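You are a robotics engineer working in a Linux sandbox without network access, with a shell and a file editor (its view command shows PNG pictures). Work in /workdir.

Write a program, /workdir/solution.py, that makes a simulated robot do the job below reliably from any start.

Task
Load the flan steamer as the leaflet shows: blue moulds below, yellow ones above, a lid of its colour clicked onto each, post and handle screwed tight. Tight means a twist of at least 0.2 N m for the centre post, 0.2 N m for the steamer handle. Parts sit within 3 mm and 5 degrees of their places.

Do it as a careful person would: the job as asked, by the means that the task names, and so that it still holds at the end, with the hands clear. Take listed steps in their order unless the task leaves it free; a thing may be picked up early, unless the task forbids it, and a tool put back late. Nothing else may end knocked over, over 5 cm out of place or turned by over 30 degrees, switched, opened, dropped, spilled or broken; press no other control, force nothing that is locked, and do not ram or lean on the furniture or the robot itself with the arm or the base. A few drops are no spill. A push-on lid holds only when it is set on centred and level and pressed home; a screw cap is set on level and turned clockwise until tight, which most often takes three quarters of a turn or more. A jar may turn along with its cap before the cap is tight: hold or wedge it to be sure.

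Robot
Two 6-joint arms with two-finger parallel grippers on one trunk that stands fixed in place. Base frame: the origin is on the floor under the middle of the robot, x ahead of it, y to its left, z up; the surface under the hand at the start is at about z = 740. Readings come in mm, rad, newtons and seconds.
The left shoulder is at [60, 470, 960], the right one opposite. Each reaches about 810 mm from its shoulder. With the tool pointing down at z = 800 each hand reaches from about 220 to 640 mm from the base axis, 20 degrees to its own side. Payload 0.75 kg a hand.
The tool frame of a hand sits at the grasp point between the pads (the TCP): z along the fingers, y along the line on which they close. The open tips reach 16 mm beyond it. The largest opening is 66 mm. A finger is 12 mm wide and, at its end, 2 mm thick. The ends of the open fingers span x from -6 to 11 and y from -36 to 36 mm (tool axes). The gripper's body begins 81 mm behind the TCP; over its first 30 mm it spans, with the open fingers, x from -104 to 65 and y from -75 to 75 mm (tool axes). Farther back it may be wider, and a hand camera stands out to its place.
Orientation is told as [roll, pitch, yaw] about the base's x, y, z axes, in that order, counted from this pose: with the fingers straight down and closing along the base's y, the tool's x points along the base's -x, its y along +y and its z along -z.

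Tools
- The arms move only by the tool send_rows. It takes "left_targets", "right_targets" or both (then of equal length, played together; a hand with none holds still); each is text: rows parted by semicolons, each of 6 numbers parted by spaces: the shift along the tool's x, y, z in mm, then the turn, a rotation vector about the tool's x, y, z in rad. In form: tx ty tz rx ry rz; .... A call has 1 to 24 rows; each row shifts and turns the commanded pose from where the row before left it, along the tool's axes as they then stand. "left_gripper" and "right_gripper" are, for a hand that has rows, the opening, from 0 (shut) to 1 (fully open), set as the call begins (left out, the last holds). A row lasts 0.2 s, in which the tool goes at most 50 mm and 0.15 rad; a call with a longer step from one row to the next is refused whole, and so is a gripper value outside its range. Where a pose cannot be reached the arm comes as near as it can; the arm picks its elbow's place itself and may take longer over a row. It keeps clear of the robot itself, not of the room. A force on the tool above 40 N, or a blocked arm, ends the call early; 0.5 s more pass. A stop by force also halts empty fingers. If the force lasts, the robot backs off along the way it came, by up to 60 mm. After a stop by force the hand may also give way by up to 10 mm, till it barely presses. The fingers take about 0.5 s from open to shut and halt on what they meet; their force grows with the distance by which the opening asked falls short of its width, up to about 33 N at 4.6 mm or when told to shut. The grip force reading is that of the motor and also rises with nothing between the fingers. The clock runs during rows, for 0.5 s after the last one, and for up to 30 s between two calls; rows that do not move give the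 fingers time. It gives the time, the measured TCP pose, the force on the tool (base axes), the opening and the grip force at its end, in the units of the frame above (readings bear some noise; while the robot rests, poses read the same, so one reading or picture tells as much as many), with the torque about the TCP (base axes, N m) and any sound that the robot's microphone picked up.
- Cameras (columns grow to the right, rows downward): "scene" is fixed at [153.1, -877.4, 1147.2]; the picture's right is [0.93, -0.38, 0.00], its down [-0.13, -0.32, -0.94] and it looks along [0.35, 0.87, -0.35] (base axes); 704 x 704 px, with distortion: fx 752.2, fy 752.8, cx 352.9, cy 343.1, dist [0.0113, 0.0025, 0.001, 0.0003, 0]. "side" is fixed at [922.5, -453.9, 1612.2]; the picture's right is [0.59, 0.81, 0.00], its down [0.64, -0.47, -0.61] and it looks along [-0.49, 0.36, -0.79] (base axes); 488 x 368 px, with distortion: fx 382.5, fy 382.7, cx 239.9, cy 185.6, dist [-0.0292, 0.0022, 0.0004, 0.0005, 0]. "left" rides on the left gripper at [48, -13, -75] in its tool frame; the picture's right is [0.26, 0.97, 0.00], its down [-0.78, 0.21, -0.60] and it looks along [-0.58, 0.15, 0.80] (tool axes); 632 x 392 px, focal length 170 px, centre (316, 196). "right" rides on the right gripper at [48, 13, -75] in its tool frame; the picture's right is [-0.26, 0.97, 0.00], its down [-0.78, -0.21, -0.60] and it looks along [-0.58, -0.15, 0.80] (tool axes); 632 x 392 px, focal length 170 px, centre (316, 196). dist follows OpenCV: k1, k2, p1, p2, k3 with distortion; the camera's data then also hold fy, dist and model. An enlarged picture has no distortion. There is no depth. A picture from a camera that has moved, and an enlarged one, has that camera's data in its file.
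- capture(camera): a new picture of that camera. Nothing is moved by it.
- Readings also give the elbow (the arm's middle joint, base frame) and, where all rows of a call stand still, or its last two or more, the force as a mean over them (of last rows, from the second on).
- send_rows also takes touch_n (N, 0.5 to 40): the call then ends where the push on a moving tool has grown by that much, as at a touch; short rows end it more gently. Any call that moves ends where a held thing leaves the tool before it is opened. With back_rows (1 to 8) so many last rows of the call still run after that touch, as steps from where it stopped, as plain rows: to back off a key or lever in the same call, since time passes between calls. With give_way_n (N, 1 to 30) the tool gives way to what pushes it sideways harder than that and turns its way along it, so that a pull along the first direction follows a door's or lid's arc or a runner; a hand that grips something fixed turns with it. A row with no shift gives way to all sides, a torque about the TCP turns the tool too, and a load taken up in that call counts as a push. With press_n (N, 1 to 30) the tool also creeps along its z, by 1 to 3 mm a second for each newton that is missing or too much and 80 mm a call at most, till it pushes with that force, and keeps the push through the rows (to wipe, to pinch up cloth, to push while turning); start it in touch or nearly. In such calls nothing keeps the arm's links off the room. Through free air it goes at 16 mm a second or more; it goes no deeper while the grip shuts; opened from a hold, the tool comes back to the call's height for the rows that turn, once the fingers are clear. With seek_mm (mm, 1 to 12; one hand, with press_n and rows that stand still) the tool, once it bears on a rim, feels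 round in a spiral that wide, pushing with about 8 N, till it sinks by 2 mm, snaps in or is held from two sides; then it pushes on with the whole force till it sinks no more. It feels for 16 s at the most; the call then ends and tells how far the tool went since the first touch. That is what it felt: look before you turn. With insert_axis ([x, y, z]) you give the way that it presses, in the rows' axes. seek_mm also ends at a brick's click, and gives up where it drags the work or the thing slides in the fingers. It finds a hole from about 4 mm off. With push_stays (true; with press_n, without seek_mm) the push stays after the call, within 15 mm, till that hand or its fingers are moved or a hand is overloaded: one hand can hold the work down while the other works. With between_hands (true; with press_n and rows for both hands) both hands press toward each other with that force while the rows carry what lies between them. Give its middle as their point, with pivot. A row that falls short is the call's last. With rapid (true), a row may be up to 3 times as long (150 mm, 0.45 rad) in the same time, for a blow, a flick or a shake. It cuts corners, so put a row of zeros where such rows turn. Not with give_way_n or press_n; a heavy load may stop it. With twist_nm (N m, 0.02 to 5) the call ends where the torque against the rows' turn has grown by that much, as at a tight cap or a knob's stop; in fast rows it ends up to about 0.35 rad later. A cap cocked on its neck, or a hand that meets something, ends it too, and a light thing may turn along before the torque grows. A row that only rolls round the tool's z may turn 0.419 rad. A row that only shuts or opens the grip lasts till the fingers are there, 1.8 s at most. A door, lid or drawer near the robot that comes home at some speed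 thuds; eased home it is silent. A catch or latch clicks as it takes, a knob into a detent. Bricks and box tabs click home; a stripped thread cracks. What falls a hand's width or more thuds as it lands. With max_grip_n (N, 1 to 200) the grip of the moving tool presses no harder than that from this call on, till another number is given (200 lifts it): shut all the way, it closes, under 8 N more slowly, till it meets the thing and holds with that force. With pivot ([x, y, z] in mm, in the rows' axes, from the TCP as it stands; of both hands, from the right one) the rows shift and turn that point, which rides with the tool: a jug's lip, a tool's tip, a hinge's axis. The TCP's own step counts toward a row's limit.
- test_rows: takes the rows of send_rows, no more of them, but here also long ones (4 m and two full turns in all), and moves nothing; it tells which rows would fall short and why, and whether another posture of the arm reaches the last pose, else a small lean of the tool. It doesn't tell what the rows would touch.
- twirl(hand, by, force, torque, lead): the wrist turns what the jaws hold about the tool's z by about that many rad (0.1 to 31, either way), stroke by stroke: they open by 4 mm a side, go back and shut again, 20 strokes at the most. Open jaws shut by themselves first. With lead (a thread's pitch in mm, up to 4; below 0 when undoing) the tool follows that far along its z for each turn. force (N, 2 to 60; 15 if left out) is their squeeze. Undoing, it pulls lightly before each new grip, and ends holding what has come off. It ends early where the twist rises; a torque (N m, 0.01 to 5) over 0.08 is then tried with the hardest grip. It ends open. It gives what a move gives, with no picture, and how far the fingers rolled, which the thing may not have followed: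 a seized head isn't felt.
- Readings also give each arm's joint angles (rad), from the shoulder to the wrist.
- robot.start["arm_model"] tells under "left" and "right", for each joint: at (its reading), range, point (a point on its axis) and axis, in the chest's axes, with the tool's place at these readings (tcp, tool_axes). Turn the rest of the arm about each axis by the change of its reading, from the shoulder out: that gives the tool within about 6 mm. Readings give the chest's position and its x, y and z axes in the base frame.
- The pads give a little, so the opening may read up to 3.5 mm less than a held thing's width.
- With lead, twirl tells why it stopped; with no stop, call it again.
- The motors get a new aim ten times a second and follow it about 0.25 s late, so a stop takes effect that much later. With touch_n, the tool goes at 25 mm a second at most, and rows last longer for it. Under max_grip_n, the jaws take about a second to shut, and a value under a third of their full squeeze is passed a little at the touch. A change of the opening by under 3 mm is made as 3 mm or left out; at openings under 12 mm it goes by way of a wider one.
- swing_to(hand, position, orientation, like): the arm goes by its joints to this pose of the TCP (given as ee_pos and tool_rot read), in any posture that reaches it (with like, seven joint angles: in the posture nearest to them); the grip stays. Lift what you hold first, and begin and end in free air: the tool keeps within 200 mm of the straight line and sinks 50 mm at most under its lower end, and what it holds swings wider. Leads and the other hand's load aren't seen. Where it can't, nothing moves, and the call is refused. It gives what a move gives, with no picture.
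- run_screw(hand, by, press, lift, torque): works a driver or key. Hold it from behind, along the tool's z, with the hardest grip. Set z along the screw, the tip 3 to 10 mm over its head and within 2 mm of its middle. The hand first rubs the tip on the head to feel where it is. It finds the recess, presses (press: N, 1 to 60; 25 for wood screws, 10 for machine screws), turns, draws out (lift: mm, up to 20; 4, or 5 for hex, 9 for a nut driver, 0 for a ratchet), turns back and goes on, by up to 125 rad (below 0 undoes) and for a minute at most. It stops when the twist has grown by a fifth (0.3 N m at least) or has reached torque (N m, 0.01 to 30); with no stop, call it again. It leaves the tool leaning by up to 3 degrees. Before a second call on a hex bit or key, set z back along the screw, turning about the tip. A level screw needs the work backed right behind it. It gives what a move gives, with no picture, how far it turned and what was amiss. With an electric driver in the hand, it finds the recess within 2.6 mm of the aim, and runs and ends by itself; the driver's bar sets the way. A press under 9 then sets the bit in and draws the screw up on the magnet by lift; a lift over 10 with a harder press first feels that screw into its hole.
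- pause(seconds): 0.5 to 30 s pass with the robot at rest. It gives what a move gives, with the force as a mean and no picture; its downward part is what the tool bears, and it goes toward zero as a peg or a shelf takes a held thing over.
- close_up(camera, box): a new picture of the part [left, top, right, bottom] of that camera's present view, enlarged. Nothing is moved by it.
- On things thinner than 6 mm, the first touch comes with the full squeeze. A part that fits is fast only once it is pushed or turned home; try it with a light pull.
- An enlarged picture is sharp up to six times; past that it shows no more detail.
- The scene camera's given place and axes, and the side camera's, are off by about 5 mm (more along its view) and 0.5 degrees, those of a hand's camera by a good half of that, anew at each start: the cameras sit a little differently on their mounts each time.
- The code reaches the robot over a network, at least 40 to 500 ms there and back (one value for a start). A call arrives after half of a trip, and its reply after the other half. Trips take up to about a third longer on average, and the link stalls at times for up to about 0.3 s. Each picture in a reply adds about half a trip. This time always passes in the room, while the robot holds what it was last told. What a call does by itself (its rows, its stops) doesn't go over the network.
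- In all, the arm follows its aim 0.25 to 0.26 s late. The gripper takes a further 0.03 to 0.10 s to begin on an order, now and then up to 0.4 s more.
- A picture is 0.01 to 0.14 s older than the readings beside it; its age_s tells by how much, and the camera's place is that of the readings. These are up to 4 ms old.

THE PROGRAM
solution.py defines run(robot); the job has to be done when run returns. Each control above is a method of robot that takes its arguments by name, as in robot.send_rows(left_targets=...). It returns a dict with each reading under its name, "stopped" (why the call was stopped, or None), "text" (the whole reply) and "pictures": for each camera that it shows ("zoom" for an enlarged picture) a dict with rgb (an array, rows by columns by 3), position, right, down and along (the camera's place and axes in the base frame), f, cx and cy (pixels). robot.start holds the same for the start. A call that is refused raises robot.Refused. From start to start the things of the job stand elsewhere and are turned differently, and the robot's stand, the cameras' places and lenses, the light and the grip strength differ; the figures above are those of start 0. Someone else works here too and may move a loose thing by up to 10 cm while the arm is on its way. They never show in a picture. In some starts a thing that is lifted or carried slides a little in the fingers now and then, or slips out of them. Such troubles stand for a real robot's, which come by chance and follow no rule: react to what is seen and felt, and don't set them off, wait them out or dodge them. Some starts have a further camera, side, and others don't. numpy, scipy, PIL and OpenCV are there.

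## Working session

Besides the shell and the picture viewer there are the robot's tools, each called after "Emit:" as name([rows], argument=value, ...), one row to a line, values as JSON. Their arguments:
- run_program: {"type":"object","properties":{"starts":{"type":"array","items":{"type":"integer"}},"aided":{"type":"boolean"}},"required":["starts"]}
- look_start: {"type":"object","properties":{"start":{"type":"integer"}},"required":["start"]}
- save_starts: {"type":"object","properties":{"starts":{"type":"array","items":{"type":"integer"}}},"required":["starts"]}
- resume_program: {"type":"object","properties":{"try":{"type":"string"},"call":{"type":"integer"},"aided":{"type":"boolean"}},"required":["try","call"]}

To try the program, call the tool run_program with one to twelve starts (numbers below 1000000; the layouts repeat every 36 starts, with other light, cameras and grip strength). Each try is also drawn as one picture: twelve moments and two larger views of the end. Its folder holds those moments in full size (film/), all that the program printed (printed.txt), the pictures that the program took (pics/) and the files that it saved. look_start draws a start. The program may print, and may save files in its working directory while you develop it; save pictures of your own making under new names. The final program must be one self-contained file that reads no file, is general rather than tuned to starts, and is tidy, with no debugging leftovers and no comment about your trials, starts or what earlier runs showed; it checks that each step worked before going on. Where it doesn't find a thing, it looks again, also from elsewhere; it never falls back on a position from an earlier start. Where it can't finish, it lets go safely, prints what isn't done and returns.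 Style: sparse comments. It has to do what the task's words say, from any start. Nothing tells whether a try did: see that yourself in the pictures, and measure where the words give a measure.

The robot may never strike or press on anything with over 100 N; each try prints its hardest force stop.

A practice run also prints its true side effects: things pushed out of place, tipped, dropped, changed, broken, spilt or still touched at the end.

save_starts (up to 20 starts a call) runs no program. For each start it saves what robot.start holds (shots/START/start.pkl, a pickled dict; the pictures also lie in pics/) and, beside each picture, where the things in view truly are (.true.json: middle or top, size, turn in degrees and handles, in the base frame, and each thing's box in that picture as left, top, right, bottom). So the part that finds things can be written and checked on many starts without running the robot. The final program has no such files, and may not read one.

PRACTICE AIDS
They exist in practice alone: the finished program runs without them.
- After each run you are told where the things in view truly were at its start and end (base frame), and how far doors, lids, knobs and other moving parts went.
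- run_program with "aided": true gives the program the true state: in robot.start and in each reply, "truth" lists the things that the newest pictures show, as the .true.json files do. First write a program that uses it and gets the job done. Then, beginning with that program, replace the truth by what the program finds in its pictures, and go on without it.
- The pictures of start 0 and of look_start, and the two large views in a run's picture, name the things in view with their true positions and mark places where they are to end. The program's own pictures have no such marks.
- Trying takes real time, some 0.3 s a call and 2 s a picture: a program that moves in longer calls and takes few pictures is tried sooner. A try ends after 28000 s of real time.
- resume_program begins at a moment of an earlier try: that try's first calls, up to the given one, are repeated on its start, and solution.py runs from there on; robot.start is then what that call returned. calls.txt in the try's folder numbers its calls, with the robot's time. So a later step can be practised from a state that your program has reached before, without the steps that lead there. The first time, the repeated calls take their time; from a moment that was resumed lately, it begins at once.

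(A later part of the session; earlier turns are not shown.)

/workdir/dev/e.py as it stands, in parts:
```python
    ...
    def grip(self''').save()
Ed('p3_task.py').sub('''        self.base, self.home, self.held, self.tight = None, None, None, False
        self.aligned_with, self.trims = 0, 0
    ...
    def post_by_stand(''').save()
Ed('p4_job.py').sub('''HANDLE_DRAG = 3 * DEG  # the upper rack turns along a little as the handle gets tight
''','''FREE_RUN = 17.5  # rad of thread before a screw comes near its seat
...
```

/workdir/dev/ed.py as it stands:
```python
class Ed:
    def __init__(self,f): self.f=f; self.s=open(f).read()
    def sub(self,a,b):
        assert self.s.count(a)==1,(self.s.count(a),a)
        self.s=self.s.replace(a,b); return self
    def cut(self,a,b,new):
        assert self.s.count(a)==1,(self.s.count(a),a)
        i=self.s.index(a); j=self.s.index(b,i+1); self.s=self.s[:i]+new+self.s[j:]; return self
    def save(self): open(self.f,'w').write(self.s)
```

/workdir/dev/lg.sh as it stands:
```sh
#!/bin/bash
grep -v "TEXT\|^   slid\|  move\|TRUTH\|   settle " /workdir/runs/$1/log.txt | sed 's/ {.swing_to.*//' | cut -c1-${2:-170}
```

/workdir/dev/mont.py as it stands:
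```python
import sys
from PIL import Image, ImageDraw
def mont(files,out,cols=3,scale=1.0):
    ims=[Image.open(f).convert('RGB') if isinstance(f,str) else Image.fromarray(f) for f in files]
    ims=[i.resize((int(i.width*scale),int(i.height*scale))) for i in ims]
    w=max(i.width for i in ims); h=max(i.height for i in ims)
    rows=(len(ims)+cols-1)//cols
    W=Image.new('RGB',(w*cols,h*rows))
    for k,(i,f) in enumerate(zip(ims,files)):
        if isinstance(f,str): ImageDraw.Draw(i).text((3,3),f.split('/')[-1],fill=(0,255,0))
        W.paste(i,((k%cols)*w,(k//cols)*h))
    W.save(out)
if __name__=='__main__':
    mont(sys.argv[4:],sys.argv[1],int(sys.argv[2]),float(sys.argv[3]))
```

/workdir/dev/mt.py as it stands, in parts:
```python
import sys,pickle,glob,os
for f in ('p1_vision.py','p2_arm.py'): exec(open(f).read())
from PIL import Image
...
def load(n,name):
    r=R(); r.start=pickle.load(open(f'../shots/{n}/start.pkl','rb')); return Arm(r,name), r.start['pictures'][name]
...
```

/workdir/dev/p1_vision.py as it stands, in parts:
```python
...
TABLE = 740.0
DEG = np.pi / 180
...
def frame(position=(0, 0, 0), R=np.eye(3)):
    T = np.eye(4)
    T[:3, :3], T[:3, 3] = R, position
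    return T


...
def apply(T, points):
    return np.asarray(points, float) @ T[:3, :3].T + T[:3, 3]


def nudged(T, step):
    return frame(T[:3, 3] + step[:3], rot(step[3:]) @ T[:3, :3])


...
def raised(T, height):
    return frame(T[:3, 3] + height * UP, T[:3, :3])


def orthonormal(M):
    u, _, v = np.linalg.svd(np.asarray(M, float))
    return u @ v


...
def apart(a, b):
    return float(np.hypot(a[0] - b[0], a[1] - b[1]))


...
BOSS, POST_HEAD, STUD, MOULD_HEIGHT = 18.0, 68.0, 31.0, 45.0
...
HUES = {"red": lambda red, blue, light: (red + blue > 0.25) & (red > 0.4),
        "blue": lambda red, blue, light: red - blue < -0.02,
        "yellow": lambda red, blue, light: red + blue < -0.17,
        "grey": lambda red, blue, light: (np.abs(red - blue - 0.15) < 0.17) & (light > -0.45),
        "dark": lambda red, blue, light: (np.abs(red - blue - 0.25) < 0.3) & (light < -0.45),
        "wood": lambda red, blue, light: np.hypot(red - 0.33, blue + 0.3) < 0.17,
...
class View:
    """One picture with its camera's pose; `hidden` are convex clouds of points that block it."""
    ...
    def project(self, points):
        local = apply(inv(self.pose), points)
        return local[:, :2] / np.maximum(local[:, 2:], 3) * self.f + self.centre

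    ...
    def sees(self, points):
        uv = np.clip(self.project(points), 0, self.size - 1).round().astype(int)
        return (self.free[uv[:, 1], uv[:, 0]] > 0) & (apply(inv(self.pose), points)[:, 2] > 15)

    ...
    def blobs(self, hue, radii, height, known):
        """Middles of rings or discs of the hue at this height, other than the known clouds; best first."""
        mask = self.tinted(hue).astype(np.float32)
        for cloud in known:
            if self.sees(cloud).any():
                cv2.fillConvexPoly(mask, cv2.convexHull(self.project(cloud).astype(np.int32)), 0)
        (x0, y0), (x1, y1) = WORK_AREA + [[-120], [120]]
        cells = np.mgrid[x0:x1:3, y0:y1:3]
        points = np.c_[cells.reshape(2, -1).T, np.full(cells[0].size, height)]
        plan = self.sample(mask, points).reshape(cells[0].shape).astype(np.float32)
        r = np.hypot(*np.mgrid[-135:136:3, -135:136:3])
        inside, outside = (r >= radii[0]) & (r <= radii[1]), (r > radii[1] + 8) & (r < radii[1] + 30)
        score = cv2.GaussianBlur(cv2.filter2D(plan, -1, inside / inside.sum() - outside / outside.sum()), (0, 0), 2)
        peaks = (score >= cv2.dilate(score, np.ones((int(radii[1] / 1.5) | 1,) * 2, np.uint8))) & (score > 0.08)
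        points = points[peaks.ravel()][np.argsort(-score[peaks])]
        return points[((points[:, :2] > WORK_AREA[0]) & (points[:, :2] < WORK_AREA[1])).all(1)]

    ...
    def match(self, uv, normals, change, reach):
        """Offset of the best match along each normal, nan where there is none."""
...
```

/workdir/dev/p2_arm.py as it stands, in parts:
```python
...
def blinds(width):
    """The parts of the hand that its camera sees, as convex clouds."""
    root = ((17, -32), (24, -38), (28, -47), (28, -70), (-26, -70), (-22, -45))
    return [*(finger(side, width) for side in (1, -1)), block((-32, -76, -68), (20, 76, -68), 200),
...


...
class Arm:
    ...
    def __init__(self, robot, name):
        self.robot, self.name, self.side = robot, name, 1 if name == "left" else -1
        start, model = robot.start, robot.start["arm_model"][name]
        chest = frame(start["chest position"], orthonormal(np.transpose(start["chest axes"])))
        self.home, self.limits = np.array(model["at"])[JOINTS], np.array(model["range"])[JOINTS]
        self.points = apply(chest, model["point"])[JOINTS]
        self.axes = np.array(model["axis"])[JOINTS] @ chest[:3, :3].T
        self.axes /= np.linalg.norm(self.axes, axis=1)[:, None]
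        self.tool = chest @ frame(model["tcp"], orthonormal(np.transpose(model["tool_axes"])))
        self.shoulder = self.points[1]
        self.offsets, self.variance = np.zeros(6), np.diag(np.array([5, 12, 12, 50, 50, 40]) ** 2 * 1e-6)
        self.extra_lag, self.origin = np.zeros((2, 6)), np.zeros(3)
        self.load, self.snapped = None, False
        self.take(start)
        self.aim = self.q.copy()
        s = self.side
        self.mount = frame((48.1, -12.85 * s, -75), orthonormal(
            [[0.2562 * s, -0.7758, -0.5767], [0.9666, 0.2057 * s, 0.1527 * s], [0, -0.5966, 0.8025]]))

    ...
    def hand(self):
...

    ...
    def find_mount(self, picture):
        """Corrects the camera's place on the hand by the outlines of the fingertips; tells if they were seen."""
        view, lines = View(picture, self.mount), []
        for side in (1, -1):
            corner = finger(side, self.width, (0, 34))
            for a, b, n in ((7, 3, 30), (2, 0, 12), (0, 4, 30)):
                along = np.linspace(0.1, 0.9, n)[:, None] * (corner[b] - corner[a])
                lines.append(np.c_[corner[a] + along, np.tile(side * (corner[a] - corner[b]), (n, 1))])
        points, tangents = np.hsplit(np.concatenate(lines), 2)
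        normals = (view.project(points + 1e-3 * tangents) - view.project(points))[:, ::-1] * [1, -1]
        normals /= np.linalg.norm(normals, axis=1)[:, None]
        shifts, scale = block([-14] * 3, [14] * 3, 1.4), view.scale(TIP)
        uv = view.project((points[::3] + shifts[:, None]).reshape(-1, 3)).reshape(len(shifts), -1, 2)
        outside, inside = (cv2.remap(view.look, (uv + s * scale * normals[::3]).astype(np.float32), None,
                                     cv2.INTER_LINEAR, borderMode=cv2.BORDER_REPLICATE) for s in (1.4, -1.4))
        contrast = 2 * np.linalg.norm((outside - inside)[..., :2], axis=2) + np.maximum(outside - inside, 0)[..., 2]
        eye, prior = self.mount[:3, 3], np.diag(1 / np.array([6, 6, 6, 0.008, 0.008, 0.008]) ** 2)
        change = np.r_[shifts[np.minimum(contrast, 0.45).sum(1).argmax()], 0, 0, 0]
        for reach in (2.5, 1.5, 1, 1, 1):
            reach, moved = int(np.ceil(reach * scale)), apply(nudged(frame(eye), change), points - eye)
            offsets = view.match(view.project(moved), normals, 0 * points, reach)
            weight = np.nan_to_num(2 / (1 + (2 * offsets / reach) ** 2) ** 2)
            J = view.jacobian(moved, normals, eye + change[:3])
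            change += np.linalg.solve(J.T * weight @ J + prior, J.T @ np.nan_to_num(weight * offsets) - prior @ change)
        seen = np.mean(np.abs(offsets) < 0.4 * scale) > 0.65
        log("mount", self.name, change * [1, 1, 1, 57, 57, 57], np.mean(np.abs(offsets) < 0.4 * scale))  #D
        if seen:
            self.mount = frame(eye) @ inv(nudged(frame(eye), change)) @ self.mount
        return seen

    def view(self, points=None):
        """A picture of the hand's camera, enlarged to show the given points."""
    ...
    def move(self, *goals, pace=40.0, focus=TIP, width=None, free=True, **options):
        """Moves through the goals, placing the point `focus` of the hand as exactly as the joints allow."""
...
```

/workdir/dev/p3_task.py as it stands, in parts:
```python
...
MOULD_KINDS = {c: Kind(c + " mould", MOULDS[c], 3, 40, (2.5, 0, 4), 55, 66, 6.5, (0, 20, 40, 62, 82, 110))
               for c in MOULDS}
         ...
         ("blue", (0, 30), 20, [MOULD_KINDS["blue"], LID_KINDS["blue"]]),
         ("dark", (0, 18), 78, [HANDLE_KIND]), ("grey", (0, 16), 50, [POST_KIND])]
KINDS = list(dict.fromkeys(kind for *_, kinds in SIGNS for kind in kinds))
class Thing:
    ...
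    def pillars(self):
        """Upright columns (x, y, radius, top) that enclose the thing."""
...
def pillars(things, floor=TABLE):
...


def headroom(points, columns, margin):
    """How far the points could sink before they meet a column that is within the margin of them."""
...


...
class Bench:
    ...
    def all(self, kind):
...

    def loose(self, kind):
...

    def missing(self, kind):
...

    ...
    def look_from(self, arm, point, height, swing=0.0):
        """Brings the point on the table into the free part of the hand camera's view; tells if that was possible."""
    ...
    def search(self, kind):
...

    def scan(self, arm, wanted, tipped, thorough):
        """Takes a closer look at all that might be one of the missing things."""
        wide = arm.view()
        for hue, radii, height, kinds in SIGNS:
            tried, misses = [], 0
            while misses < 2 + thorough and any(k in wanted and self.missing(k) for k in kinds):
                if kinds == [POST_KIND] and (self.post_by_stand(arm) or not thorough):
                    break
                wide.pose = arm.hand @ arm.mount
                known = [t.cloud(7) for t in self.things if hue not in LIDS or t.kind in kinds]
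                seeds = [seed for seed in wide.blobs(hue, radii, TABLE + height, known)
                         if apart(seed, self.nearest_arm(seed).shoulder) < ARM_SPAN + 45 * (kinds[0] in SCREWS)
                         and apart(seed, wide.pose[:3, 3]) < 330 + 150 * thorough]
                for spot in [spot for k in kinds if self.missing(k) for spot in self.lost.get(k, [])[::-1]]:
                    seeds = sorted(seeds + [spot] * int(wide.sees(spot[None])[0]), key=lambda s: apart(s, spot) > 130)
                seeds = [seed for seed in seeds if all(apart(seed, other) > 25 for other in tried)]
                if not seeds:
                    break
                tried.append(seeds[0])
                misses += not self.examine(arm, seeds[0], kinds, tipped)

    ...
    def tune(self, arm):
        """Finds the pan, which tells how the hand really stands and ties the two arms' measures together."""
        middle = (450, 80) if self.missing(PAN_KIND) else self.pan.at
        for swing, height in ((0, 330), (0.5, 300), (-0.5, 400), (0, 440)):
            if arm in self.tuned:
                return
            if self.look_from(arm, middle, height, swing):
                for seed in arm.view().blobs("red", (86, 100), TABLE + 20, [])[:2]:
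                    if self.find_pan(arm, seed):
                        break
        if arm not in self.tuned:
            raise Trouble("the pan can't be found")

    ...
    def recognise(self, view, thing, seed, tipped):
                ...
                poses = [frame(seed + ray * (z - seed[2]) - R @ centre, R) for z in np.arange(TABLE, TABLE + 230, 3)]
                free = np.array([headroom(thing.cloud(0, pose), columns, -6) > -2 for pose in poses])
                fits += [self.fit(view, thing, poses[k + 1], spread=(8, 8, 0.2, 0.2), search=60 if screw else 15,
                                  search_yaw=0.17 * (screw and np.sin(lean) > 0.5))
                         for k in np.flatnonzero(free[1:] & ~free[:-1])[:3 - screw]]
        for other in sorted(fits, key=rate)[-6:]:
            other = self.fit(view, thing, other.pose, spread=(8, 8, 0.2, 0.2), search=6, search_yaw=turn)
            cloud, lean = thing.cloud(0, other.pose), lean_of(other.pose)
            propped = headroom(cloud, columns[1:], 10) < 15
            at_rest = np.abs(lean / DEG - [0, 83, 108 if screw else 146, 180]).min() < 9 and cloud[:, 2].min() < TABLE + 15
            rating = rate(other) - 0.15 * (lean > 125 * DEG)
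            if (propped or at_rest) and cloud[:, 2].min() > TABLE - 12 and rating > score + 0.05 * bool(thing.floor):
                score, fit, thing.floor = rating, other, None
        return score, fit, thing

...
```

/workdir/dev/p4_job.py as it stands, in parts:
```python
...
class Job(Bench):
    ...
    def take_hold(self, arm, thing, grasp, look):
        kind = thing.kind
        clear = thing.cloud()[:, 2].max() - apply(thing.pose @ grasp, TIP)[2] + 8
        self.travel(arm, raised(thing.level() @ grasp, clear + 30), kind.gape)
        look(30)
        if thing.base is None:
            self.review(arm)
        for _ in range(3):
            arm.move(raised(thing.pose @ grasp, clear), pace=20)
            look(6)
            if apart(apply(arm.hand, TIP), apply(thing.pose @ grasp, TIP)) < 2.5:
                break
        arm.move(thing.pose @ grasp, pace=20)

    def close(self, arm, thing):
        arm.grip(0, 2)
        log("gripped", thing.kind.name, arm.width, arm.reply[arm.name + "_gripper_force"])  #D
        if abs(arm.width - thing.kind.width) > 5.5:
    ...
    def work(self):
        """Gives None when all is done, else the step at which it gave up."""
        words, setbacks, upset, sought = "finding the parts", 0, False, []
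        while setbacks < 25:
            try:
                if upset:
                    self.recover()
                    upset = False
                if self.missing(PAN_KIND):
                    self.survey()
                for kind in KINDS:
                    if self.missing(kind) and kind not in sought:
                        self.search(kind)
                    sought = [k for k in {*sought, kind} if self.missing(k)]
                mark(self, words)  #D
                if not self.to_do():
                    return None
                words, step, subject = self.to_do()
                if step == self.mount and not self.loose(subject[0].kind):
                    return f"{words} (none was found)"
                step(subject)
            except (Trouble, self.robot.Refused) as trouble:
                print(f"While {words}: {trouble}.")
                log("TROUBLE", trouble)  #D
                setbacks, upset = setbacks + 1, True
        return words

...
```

```bash
cd /workdir/dev; python - <<'EOF'
from ed import Ed
e=Ed('p2_arm.py')
e.sub("self.load, self.snapped = None, False","self.load, self.snapped, self.mount_found = None, False, False")
e.sub('''by the outlines of the fingertips; tells if they were seen."""''','''by the outlines of the fingertips."""''')
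e.sub('''        seen = np.mean(np.abs(offsets) < 0.4 * scale) > 0.65
''','''        self.mount_found = np.mean(np.abs(offsets) < 0.4 * scale) > 0.8 and np.abs(change[3:]).max() < 0.8 * DEG
''')
e.sub('''        if seen:
            self.mount = frame(eye) @ inv(nudged(frame(eye), change)) @ self.mount
        return seen
''','''        if self.mount_found:
            self.mount = frame(eye) @ inv(nudged(frame(eye), change)) @ self.mount
''')
e.sub("view.match(view.project(moved), normals, 0 * points, reach)","view.match(view.project(moved), normals, np.zeros_like(points), reach)")
e.save()
e=Ed('p3_task.py')
e.sub('''            if self.look_from(arm, middle, height, swing):
''','''            if self.look_from(arm, middle, height, swing):
                if not arm.mount_found:
                    arm.find_mount(self.robot.capture(camera=arm.name)["pictures"][arm.name])
''')
e.sub("propped = headroom(cloud, columns[1:], 10) < 15","propped = headroom(cloud, pillars(self.things, 0), 10) < 15")
e.save()
e=Ed('p4_job.py')
e.sub('''        arm.move(thing.pose @ grasp, pace=20)

''','''        arm.move(thing.pose @ grasp, pace=20)
        if arm.hand[2, 3] > (thing.pose @ grasp)[2, 3] + 6:  # the fingertips bear on something
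            arm.move(raised(arm.hand, 2), free=False)

''')
e.save()
EOF
./lg.sh 027_start76 200 | sed -n '/DROP/,$p' | head -120; grep -A3 "^TROUBLE" ../runs/027_start76/log.txt | grep TRUTH
```

```text
DROP blue mould [386.9 360.4 794.1]
TROUBLE the blue mould slipped out of the fingers
MARK setting a blue mould in its place call 209 t 306.4
TRUTH pan(440.0 180.0 740.0 y-90.0 t0.0) mould(416.0 133.0 761.0 y-71.0 t0.0) rack(441.0 180.0 758.0 y31.0 t0.0)
```

View /workdir/runs/027_start76/film.png

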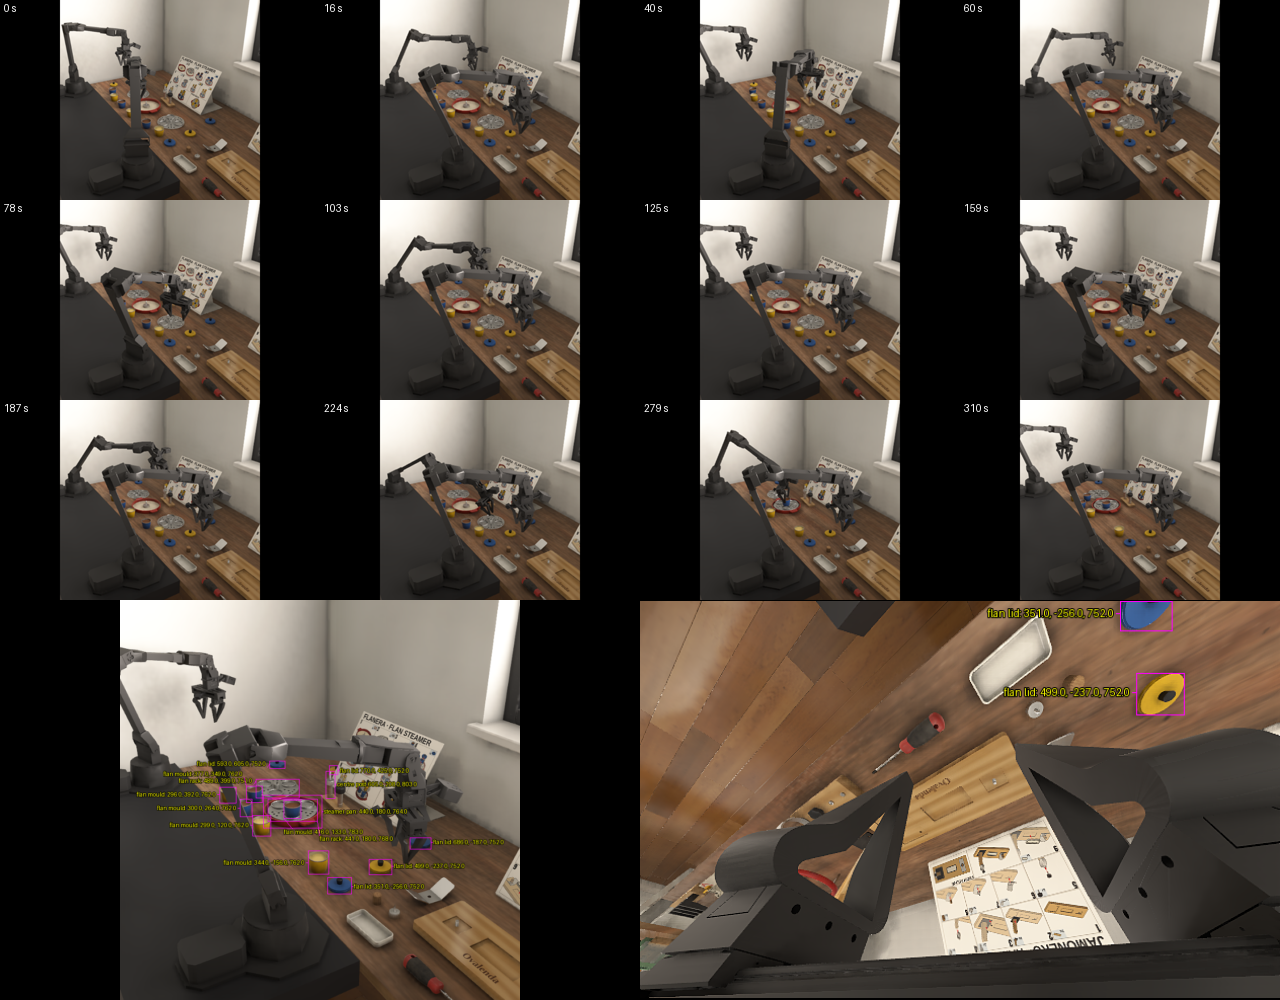

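```bash
cd /workdir/dev; ./lg.sh 027_start76 150 | sed -n '1,/MOUNT rack/p' | head -150
```

```text
mount left [ 3.  -1.1 -0.9 -0.3 -0.3 -0.1] 0.99
mount right [-0.   0.9  5.6 -0.   0.1 -0. ] 0.97
  v001 pan | [451.7 179.4 740.8] lean 2.9 yaw 0.0 sh 0.74 n 299
  v002 pan | [430.5 172.7 740.1] lean 0.4 yaw -0.0 sh 0.76 n 295
  v003 found rack 0.97 | [470.6 -77.7 743.2] lean 0.5 yaw 60.2 sh 0.98 n 267
  v004 found rack 0.06 | [745.4 301.6 739.8] lean 1.1 yaw -10.8 sh 0.13 n 239
  v005 found rack 0.92 | [475.6 388.1 748.1] lean 1.8 yaw 1.6 sh 0.92 n 112
  v006 found yellow lid 0.26 | [744.  268.3 735.6] lean 2.2 yaw 4.4 sh 0.34 n 82
  v007 found blue lid 0.16 | [706.7 124.3 734.7] lean 1.5 yaw -1.8 sh 0.32 n 144
  v008 found handle 0.74 | [587.9 119.2 751.8] lean 0.5 yaw -4.5 sh 0.74 n 85
  v009 post by stand 0.63 | [595.1 199.4 754. ] lean 0.1 yaw -0.0 sh 0.66 n 97
  v010 found yellow mould 0.95 | [296.2 110.5 739.8] lean 0.4 yaw -0.0 sh 0.96 n 174
  v011 found yellow lid 0.46 | [389.3 649.5 743.4] lean 0.7 yaw -0.3 sh 1.00 n 33
  v012 found yellow lid 0.93 | [397.9 655.  740.8] lean 0.5 yaw -9.4 sh 0.98 n 124
  v013 found yellow mould 0.99 | [295.6 385.4 742.7] lean 0.5 yaw -0.0 sh 1.00 n 166
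  v014 found blue lid 0.98 | [589.1 596.3 741. ] lean 0.5 yaw -2.0 sh 1.00 n 112
  v015 pan | [436.  178.8 739.4] lean 1.5 yaw -0.0 sh 0.83 n 368
  v016 pan | [446.3 174.9 740.2] lean 0.0 yaw 0.0 sh 0.83 n 368
shift [-17.2  -2.4  -0. ]
  v017 found yellow lid 0.94 | [ 483.8 -245.8  741.4] lean 0.9 yaw 0.0 sh 0.98 n 89
  v018 found yellow mould 1.00 | [ 329.2 -161.   741.2] lean 1.3 yaw -0.0 sh 1.00 n 82
  v019 found blue lid 0.97 | [ 670.5 -189.8  740.2] lean 0.3 yaw -3.8 sh 1.00 n 74
  v020 found blue lid 0.99 | [ 334.6 -260.2  738.5] lean 0.5 yaw 0.0 sh 1.00 n 98
  v021 found blue mould 0.89 | [302.9 -53.1 740. ] lean 0.4 yaw 6.1 sh 0.91 n 184
  v022 found yellow lid 0.63 | [765.6 417.3 746. ] lean 0.6 yaw 0.1 sh 1.00 n 46
  v023 found blue mould 0.07 | [722.4 133.4 732.4] lean 2.3 yaw -7.0 sh 0.31 n 242
  v024 found blue mould 0.91 | [319.1 491.  740.2] lean 0.1 yaw 0.0 sh 0.93 n 191
  v025 found blue mould 0.02 | [716.  119.8 735.9] lean 1.3 yaw -2.5 sh 0.23 n 176
  v026 found blue lid 0.28 | [718.4 140.3 744.9] lean 8.8 yaw 2.6 sh 0.42 n 127
  v027 found blue mould 0.10 | [721.2 132.1 733.4] lean 1.6 yaw 4.2 sh 0.35 n 227
  v028 found blue mould 0.05 | [710.  129.1 745.7] lean 2.2 yaw 0.1 sh 0.23 n 173
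  v029 found blue lid 0.26 | [722.4 139.4 742.2] lean 6.4 yaw 1.9 sh 0.42 n 122
THING pan [429.2 172.6 740.1] yaw 0.1 steamer pan [-10.8  -7.4   0.6]
THING rack [468.7 -76.1 741.5] yaw 60.1 flan rack [-9.4 -8.1  1.5]
THING rack [477.1 386.8 746.4] yaw 1.7 flan rack [-11.6 -12.1   6.4]
THING handle [587.9 119.2 751.8] yaw -4.5
THING post [595.1 199.4 754. ] yaw -0.0 centre post [-9.9 -8.7  0.5]
THING stand [587.9 119.2 740. ] yaw 88.0
THING yellow mould [295.3 110.5 739.9] yaw -0.0 flan mould [-3.8 -9.5  0.4]
THING yellow lid [397.5 654.9 740.7] yaw -9.4 flan lid [-1.6 -5.   1.1]
THING yellow mould [294.1 385.6 741.8] yaw -0.1 flan mould [-2.1 -6.4  2.3]
THING blue lid [588.9 596.3 740.9] yaw -2.0 flan lid [-4.2 -8.7  1.3]
THING yellow lid [ 483.5 -241.5  740.3] yaw 1.0 flan lid [-15.6  -4.5   0.8]
THING yellow mould [ 329.4 -161.   740.8] yaw -0.1 flan mould [-15.1  -5.1   1.3]
THING blue lid [ 670.2 -189.7  740.1] yaw -3.7 flan lid [-15.9  -2.7   0.5]
THING blue lid [ 335.1 -260.3  738.8] yaw -0.0 flan lid [-15.9  -4.3  -0.7]
THING blue mould [303.7 -53.1 739.9] yaw 6.1 flan mould [-17.2  -5.    0.4]
THING yellow lid [765.8 418.  744.7] yaw 0.0 flan lid [-4.  -7.   5.1]
THING blue mould [319.1 490.9 740.1] yaw -0.1 flan mould [-6.9 -4.1  0.6]
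MARK finding the parts call 137 t 210.1
MOUNT rack [468.7 -76.1 741.5] left tilt 30.0 [ 0.  0. 18.]
```

```bash
cd /workdir/runs/027_start76; ls pics | grep png | tr '\n' ' '; python - <<'EOF'
import json,glob,numpy as np,cv2
from PIL import Image
ims=[]
for f in sorted(glob.glob('pics/*left.png'))+sorted(glob.glob('pics/*right.png')):
    j=json.load(open(f[:-3]+'json')); d=np.array([300,264,762])-j['position']; z=d@j['along']; u,v=j['cx']+j['f']*(d@j['right'])/z, j['cy']+j['f']*(d@j['down'])/z
    if z>0 and 0<u<632 and 0<v<392:
        im=np.array(Image.open(f).convert('RGB')); im=cv2.copyMakeBorder(im,50,50,50,50,0)[int(v):int(v)+100,int(u):int(u)+100]; im=cv2.resize(im,None,fx=3,fy=3); cv2.putText(im,f[5:],(3,14),0,0.5,(255,255,0)); ims.append(im)
while len(ims)%6: ims.append(ims[0]*0)
Image.fromarray(np.vstack([np.hstack(ims[k:k+6]) for k in range(0,len(ims),6)])).save('/workdir/dev/m.png')
EOF
```

```text
000_left.png 000_right.png 000_scene.png 000_side.png 006_left.png 007_zoom.png 010_left.png 011_zoom.png 012_zoom.png 013_zoom.png 014_zoom.png 016_zoom.png 017_zoom.png 018_zoom.png 020_left.png 021_zoom.png 022_zoom.png 025_left.png 026_zoom.png 027_zoom.png 030_left.png 031_zoom.png 035_right.png 036_zoom.png 038_right.png 039_zoom.png 040_zoom.png 041_zoom.png 044_right.png 045_zoom.png 046_zoom.png 049_right.png 052_left.png 055_left.png 056_zoom.png 058_left.png 061_left.png 063_left.png 066_left.png 067_zoom.png 071_right.png 073_right.png 076_right.png 078_right.png 082_left.png 085_left.png 087_left.png 088_zoom.png 091_left.png 092_zoom.png 094_left.png 097_left.png 098_zoom.png 102_right.png 104_right.png 107_right.png 109_right.png 113_left.png 115_left.png 118_left.png 120_left.png 122_left.png 125_left.png 126_zoom.png 130_right.png 132_right.png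 135_right.png 137_right.png 141_left.png 143_left.png 145_left.png 148_left.png 149_zoom.png 151_left.png 154_left.png 155_zoom.png 159_right.png 161_right.png 163_right.png 166_right.png 169_left.png 171_left.png 174_zoom.png 175_left.png 177_zoom.png 181_left.png 183_zoom.png 186_zoom.png 189_zoom.png 192_zoom.png 194_zoom.png 197_zoom.png 199_zoom.png 203_zoom.png 208_zoom.png 210_zoom.png 211_left.png 213_zoom.png 217_zoom.png 220_zoom.png 222_zoom.png 224_zoom.png 226_zoom.png 229_zoom.png 231_zoom.png 232_left.png 235_zoom.png 239_zoom.png 247_zoom.png 
```

View /workdir/dev/m.png

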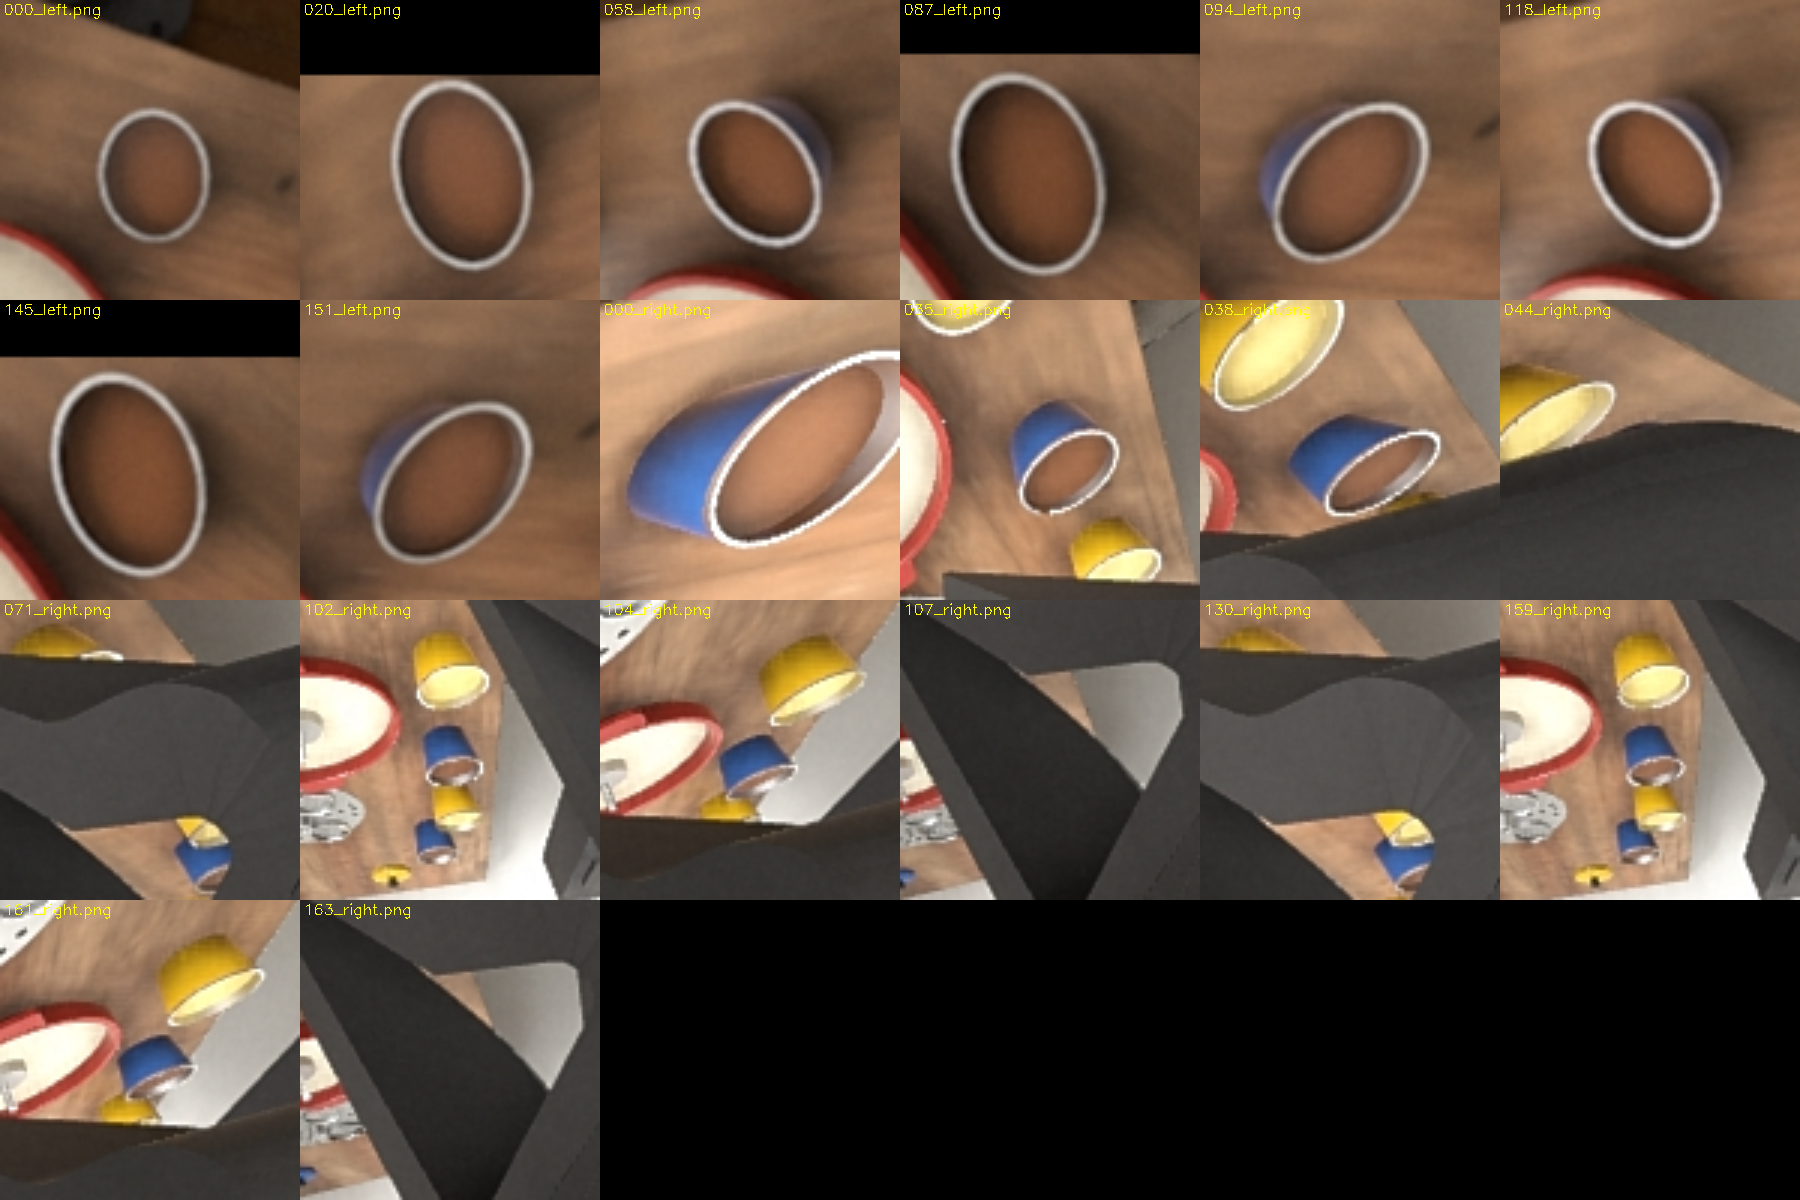

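```bash
cd /workdir/dev; cat > rim.py <<'EOF'
import sys,json,glob
for f in ('p1_vision.py','p2_arm.py'): exec(open(f).read())
from PIL import Image
np.set_printoptions(linewidth=220, suppress=True, precision=2)
HUES['pale']=lambda red,blue,light:(red-blue<0.48)&(light>0.05)
def views(run):
    for f in sorted(glob.glob(f'../runs/{run}/pics/*left.png')):
        j=json.load(open(f[:-3]+'json')); j['rgb']=np.array(Image.open(f).convert('RGB'))
        pose=frame(j['position'],orthonormal(np.transpose([j['right'],j['down'],j['along']])))
        mount=frame((48.1,-12.85,-75),orthonormal([[0.2562,-0.7758,-0.5767],[0.9666,0.2057,0.1527],[0,-0.5966,0.8025]]))
        yield f[-12:],View(j,pose,[apply(pose@inv(mount),c) for c in blinds(66)])
for run,spot in (('027_start76',(300,264)),('027_start82',(297,309)),('027_start73',(296,280)),('027_start88',(376,246)),('027_start87',(295,218)),('027_start78',(297,142))):
  for k,(n,v) in enumerate(views(run)):
    if k>12 and run!='027_start76': break
    if v.sees(np.array([[*spot,785.]]))[0] and apart(v.pose[:3,3],spot)<150:
        out=[]
        for hue,radii,h in (('blue',(0,30),20),('grey',(23,31),45),('pale',(23,31),45)):
            s=v.blobs(hue,radii,TABLE+h,[]); s=s[[apart(p,v.pose[:3,3])<330 for p in s]] if len(s) else s; d=[apart(p,spot) for p in s]
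            out.append((hue,len(s),int(np.argmin(d)),round(min(d))) if d and min(d)<45 else (hue,len(s),None))
        print(run,n,round(apart(v.pose[:3,3],spot)),out)
EOF
python rim.py
```

```text
027_start76 000_left.png 14 [('blue', 2, None), ('grey', 8, 6, 13), ('pale', 11, 10, 9)]
027_start76 020_left.png 63 [('blue', 0, None), ('grey', 7, 5, 10), ('pale', 9, 8, 10)]
027_start76 058_left.png 141 [('blue', 0, None), ('grey', 8, 4, 10), ('pale', 8, 6, 6)]
027_start76 087_left.png 76 [('blue', 1, None), ('grey', 6, 5, 6), ('pale', 9, 8, 6)]
027_start76 118_left.png 140 [('blue', 0, None), ('grey', 9, 5, 10), ('pale', 8, 5, 9)]
027_start76 145_left.png 76 [('blue', 1, None), ('grey', 7, 6, 9), ('pale', 9, 8, 6)]
027_start82 000_left.png 15 [('blue', 2, None), ('grey', 9, 4, 19), ('pale', 9, 6, 19)]
027_start82 019_left.png 23 [('blue', 0, None), ('grey', 6, 5, 17), ('pale', 7, 6, 17)]
027_start82 060_left.png 102 [('blue', 1, None), ('grey', 8, 5, 17), ('pale', 7, 5, 18)]
027_start73 000_left.png 43 [('blue', 2, None), ('grey', 8, 3, 17), ('pale', 9, 8, 17)]
027_start73 018_left.png 30 [('blue', 0, None), ('grey', 6, 5, 20), ('pale', 7, 6, 20)]
027_start73 057_left.png 112 [('blue', 1, None), ('grey', 5, 3, 18), ('pale', 7, 5, 18)]
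027_start88 018_left.png 113 [('blue', 1, None), ('grey', 9, 5, 7), ('pale', 9, 7, 7)]
027_start88 063_left.png 114 [('blue', 0, None), ('grey', 6, 5, 11), ('pale', 9, 8, 7)]
027_start87 000_left.png 9 [('blue', 0, None), ('grey', 6, 3, 16), ('pale', 8, 4, 16)]
027_start87 019_left.png 109 [('blue', 0, None), ('grey', 7, 4, 18), ('pale', 9, 5, 15)]
027_start78 000_left.png 89 [('blue', 0, None), ('grey', 8, 5, 18), ('pale', 5, 4, 18)]
027_start78 137_left.png 137 [('blue', 0, None), ('grey', 3, None), ('pale', 16, 3, 23)]
027_start78 139_left.png 61 [('blue', 0, None), ('grey', 20, 9, 20), ('pale', 21, 9, 20)]
027_start78 148_left.png 137 [('blue', 0, None), ('grey', 10, None), ('pale', 18, 2, 26)]
```

```bash
cd /workdir/dev; python - <<'EOF'
from ed import Ed
e=Ed('p1_vision.py')
e.sub('''        inside, outside = (r >= radii[0]) & (r <= radii[1]), (r > radii[1] + 8) & (r < radii[1] + 30)
        score = cv2.GaussianBlur(cv2.filter2D(plan, -1, inside / inside.sum() - outside / outside.sum()), (0, 0), 2)
''','''        on, outside, within = (cv2.filter2D(plan, -1, zone / max(zone.sum(), 1)) for zone in (
            (r >= radii[0]) & (r <= radii[1]), (r > radii[1] + 8) & (r < radii[1] + 30), r < radii[0] - 4))
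        score = cv2.GaussianBlur(on - outside - within, (0, 0), 1.5)
''')
e.save()
EOF
python rim.py
```

```text
027_start76 000_left.png 14 [('blue', 2, None), ('grey', 6, 2, 13), ('pale', 4, 3, 12)]
027_start76 020_left.png 63 [('blue', 0, None), ('grey', 2, 0, 10), ('pale', 4, 2, 10)]
027_start76 058_left.png 141 [('blue', 0, None), ('grey', 7, 0, 10), ('pale', 3, 1, 8)]
027_start76 087_left.png 76 [('blue', 1, None), ('grey', 2, 1, 6), ('pale', 3, 2, 6)]
027_start76 118_left.png 140 [('blue', 0, None), ('grey', 6, 0, 10), ('pale', 3, 0, 8)]
027_start76 145_left.png 76 [('blue', 1, None), ('grey', 2, 1, 6), ('pale', 3, 2, 6)]
027_start82 000_left.png 15 [('blue', 2, None), ('grey', 5, 0, 19), ('pale', 5, 0, 19)]
027_start82 019_left.png 23 [('blue', 0, None), ('grey', 2, 0, 19), ('pale', 2, 0, 17)]
027_start82 060_left.png 102 [('blue', 1, None), ('grey', 5, 0, 17), ('pale', 4, 0, 18)]
027_start73 000_left.png 43 [('blue', 2, None), ('grey', 6, 0, 17), ('pale', 8, 0, 17)]
027_start73 018_left.png 30 [('blue', 0, None), ('grey', 1, 0, 20), ('pale', 3, 1, 20)]
027_start73 057_left.png 112 [('blue', 1, None), ('grey', 5, 0, 18), ('pale', 5, 0, 18)]
027_start88 018_left.png 113 [('blue', 1, None), ('grey', 7, 0, 4), ('pale', 6, 0, 7)]
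027_start88 063_left.png 114 [('blue', 0, None), ('grey', 1, 0, 7), ('pale', 2, 1, 7)]
027_start87 000_left.png 9 [('blue', 0, None), ('grey', 3, 0, 16), ('pale', 4, 0, 16)]
027_start87 019_left.png 109 [('blue', 0, None), ('grey', 5, 0, 18), ('pale', 4, 1, 15)]
027_start78 000_left.png 89 [('blue', 0, None), ('grey', 4, 1, 18), ('pale', 2, 1, 18)]
027_start78 137_left.png 137 [('blue', 0, None), ('grey', 5, None), ('pale', 0, None)]
027_start78 139_left.png 61 [('blue', 0, None), ('grey', 0, None), ('pale', 0, None)]
027_start78 148_left.png 137 [('blue', 0, None), ('grey', 4, None), ('pale', 0, None)]
```

```bash
cd /workdir/dev; sed -i 's/score = cv2.GaussianBlur(on - outside - within, (0, 0), 1.5)/score = cv2.GaussianBlur(on - outside - within, (0, 0), 2)/' p1_vision.py; python rim.py | head -12; python - <<'EOF'
from ed import Ed
e=Ed('p3_task.py')
e.sub('''         ("dark", (0, 18), 78''','''         ("grey", (23, 31), MOULD_HEIGHT, [MOULD_KINDS["blue"]]),  # from above, only the rim shows
         ("dark", (0, 18), 78''')
e.sub("and apart(seed, wide.pose[:3, 3]) < 330 + 150 * thorough]","and apart(seed, wide.pose[:3, 3]) < (160 if radii[0] else 330 + 150 * thorough)]")
e.save()
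e=Ed('p4_job.py')
e.sub('''words, setbacks, upset, sought = "finding the parts", 0, False, []''','''words, setbacks, upset, known = "finding the parts", 0, False, {kind: kind.count for kind in KINDS}''')
e.sub('''                    if self.missing(kind) and kind not in sought:
                        self.search(kind)
                    sought = [k for k in {*sought, kind} if self.missing(k)]
''','''                    if len(self.all(kind)) < known[kind]:
                        self.search(kind)
                    known[kind] = len(self.all(kind))
''')
e.sub('''                if step == self.mount and not self.loose(subject[0].kind):
                    return f"{words} (none was found)"
''','''                if step == self.mount and not self.loose(subject[0].kind):
                    self.search(subject[0].kind)
                    if not self.loose(subject[0].kind):
                        return f"{words} (none was found)"
''')
e.save()
EOF
./lg.sh 027_start87 170 | sed -n '/RELAY handle/,/MOUNT rack/p' | head -60;  ./lg.sh 027_start87 170 | tail -22
```

```text
027_start76 000_left.png 14 [('blue', 2, None), ('grey', 3, 2, 13), ('pale', 4, 3, 13)]
027_start76 020_left.png 63 [('blue', 0, None), ('grey', 2, 0, 10), ('pale', 3, 2, 10)]
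027_start76 058_left.png 141 [('blue', 0, None), ('grey', 4, 0, 10), ('pale', 3, 1, 10)]
027_start76 087_left.png 76 [('blue', 1, None), ('grey', 2, 1, 6), ('pale', 3, 2, 6)]
027_start76 118_left.png 140 [('blue', 0, None), ('grey', 4, 0, 10), ('pale', 3, 0, 8)]
027_start76 145_left.png 76 [('blue', 1, None), ('grey', 2, 1, 6), ('pale', 3, 2, 6)]
027_start82 000_left.png 15 [('blue', 2, None), ('grey', 3, 0, 19), ('pale', 3, 0, 19)]
027_start82 019_left.png 23 [('blue', 0, None), ('grey', 1, 0, 19), ('pale', 1, 0, 17)]
027_start82 060_left.png 102 [('blue', 1, None), ('grey', 3, 0, 17), ('pale', 4, 0, 17)]
027_start73 000_left.png 43 [('blue', 2, None), ('grey', 3, 0, 17), ('pale', 4, 1, 17)]
027_start73 018_left.png 30 [('blue', 0, None), ('grey', 1, 0, 20), ('pale', 2, 1, 20)]
027_start73 057_left.png 112 [('blue', 1, None), ('grey', 2, 0, 18), ('pale', 2, 0, 18)]
RELAY handle [575.5   7.  754.3] left [576.  192.2 740. ] lean 0.0  tilt 35.0
  v183 sight handle | [585.    5.  754.1] lean 0.4 yaw 6.2 sh 0.88 n 102
  v184 sight handle | [584.    4.3 752.6] lean 0.3 yaw 4.6 sh 0.93 n 143
gripped handle 34.2 33.2
  v185 held handle | [584.1   6.  776.7] lean 1.5 yaw 4.1 sh 0.70 n 153
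DROP at lift handle [584.1   6.  776.7]
TROUBLE the handle slipped out of the fingers
  v186 found handle 0.89 | [552.  -15.2 760.6] lean 82.2 yaw -3.1 sh 0.97 n 64
MARK bringing the handle within reach call 406 t 509.0
MARK bringing the handle within reach call 406 t 509.0
MOUNT rack [496.  352.3 742.7] left tilt 15.0 [ 0.  0. 68.]
  v321 family rack | [434.3  72.  845.5] lean 0.4 yaw -2.3 sh 0.84 n 495
ALIGN 1.16 1
MARK turning the rack call 634 t 785.6
TROUBLE the handle can't be taken where it lies
  v322 found handle 0.44 | [598.   63.7 766.7] lean 84.6 yaw 14.7 sh 0.44 n 70
  v323 found handle 0.16 | [626.   73.7 759.1] lean 0.1 yaw 0.0 sh 0.37 n 77
  v324 found handle 0.32 | [604.6  91.3 793.3] lean 104.0 yaw -6.7 sh 0.37 n 77
  v325 found handle 0.94 | [551.1 -16.5 759.1] lean 80.6 yaw 23.0 sh 0.94 n 83
MARK setting a handle in its place call 644 t 813.9
TROUBLE the handle can't be taken where it lies
  v326 found handle 0.41 | [579.4  69.9 757.4] lean 85.1 yaw 6.3 sh 0.46 n 72
  v327 found handle 0.24 | [608.1  81.8 750.2] lean 33.8 yaw -1.8 sh 0.56 n 78
  v328 found handle 0.35 | [452.6 130.8 902.1] lean 54.3 yaw -13.4 sh 0.44 n 201
  v329 found handle 0.97 | [555.  -15.5 755.5] lean 79.8 yaw 21.9 sh 0.97 n 70
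MARK setting a handle in its place call 654 t 847.9
TROUBLE the handle can't be taken where it lies
  v330 found handle 0.34 | [616.7  74.5 776.5] lean 113.9 yaw 8.0 sh 0.43 n 74
  v331 found handle 0.33 | [473.1 114.7 887. ] lean 50.8 yaw 11.6 sh 0.50 n 202
  v332 found handle 0.26 | [512.9  99.1 899. ] lean 19.7 yaw 7.7 sh 0.46 n 136
  v333 found handle 0.94 | [551.1 -16.2 759.4] lean 81.1 yaw 23.7 sh 0.94 n 87
MARK setting a handle in its place call 664 t 878.6
TROUBLE the handle can't be taken where it lies
```

```bash
cd /workdir/dev; for r in 82 88; do ./lg.sh 027_start$r 150 | sed -n '/DROP.* post/,$p' | head -14; done; cd ../runs; python ../dev/mont.py ../dev/m.png 3 1.0 027_start87/v186.jpg 027_start87/v325.jpg $(for r in 82 88; do grep "found post" 027_start$r/log.txt | sort -k4 -n -r | head -2 | awk -v r=$r '{print "027_start" r "/" $1 ".jpg"}'; done)
```

```text
DROP post [564.9 197.  796.4]
TROUBLE the post slipped out of the fingers
  v172 found post 0.89 | [559.6 212.9 742.3] lean 58.7 yaw -10.7 sh 0.89 n 85
MARK setting a post in its place call 405 t 511.7
TROUBLE the post can't be taken where it lies
  v173 found post 0.82 | [556.8 213.9 748.1] lean 57.7 yaw 10.2 sh 0.82 n 84
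MARK setting a post in its place call 410 t 524.9
TROUBLE the post can't be taken where it lies
  v174 found post 0.85 | [557.3 214.1 749.6] lean 60.1 yaw 10.2 sh 0.85 n 82
MARK setting a post in its place call 415 t 536.8
TROUBLE the post can't be taken where it lies
  v175 found post 0.83 | [557.6 213.3 745.7] lean 59.4 yaw 14.6 sh 0.83 n 78
  v176 found post 0.07 | [663.9 160.4 738.2] lean 0.0 yaw -0.0 sh 0.31 n 157
  v177 found post 0.42 | [820.8 250.5 749.6] lean 85.4 yaw 21.3 sh 0.42 n 91
DROP post [530.9  90.4 831.4]
TROUBLE the post slipped out of the fingers
  v188 found post 0.79 | [553.5 163.1 759.7] lean 82.5 yaw -0.1 sh 0.83 n 82
MARK setting a post in its place call 442 t 569.0
TROUBLE the post can't be taken where it lies
  v189 found post 0.83 | [550.4 163.8 764.2] lean 80.0 yaw 1.6 sh 0.85 n 91
MARK setting a post in its place call 447 t 578.9
TROUBLE the post can't be taken where it lies
  v190 found post 0.75 | [550.6 164.3 763.1] lean 81.1 yaw 0.1 sh 0.78 n 89
  v191 found post 0.08 | [651.   -5.3 743.4] lean 1.4 yaw 0.1 sh 0.30 n 107
  v192 found post 0.18 | [678.6 106.6 772.3] lean 106.3 yaw -3.9 sh 0.60 n 75
  v193 found post 0.52 | [593.8 129.1 784.3] lean 100.7 yaw -7.1 sh 0.52 n 81
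  v194 found post 0.44 | [549.3 163.9 772.3] lean 103.3 yaw -3.8 sh 0.74 n 41
  v195 found post 0.20 | [632.9  30.8 828.6] lean 22.4 yaw 2.5 sh 0.47 n 92
```

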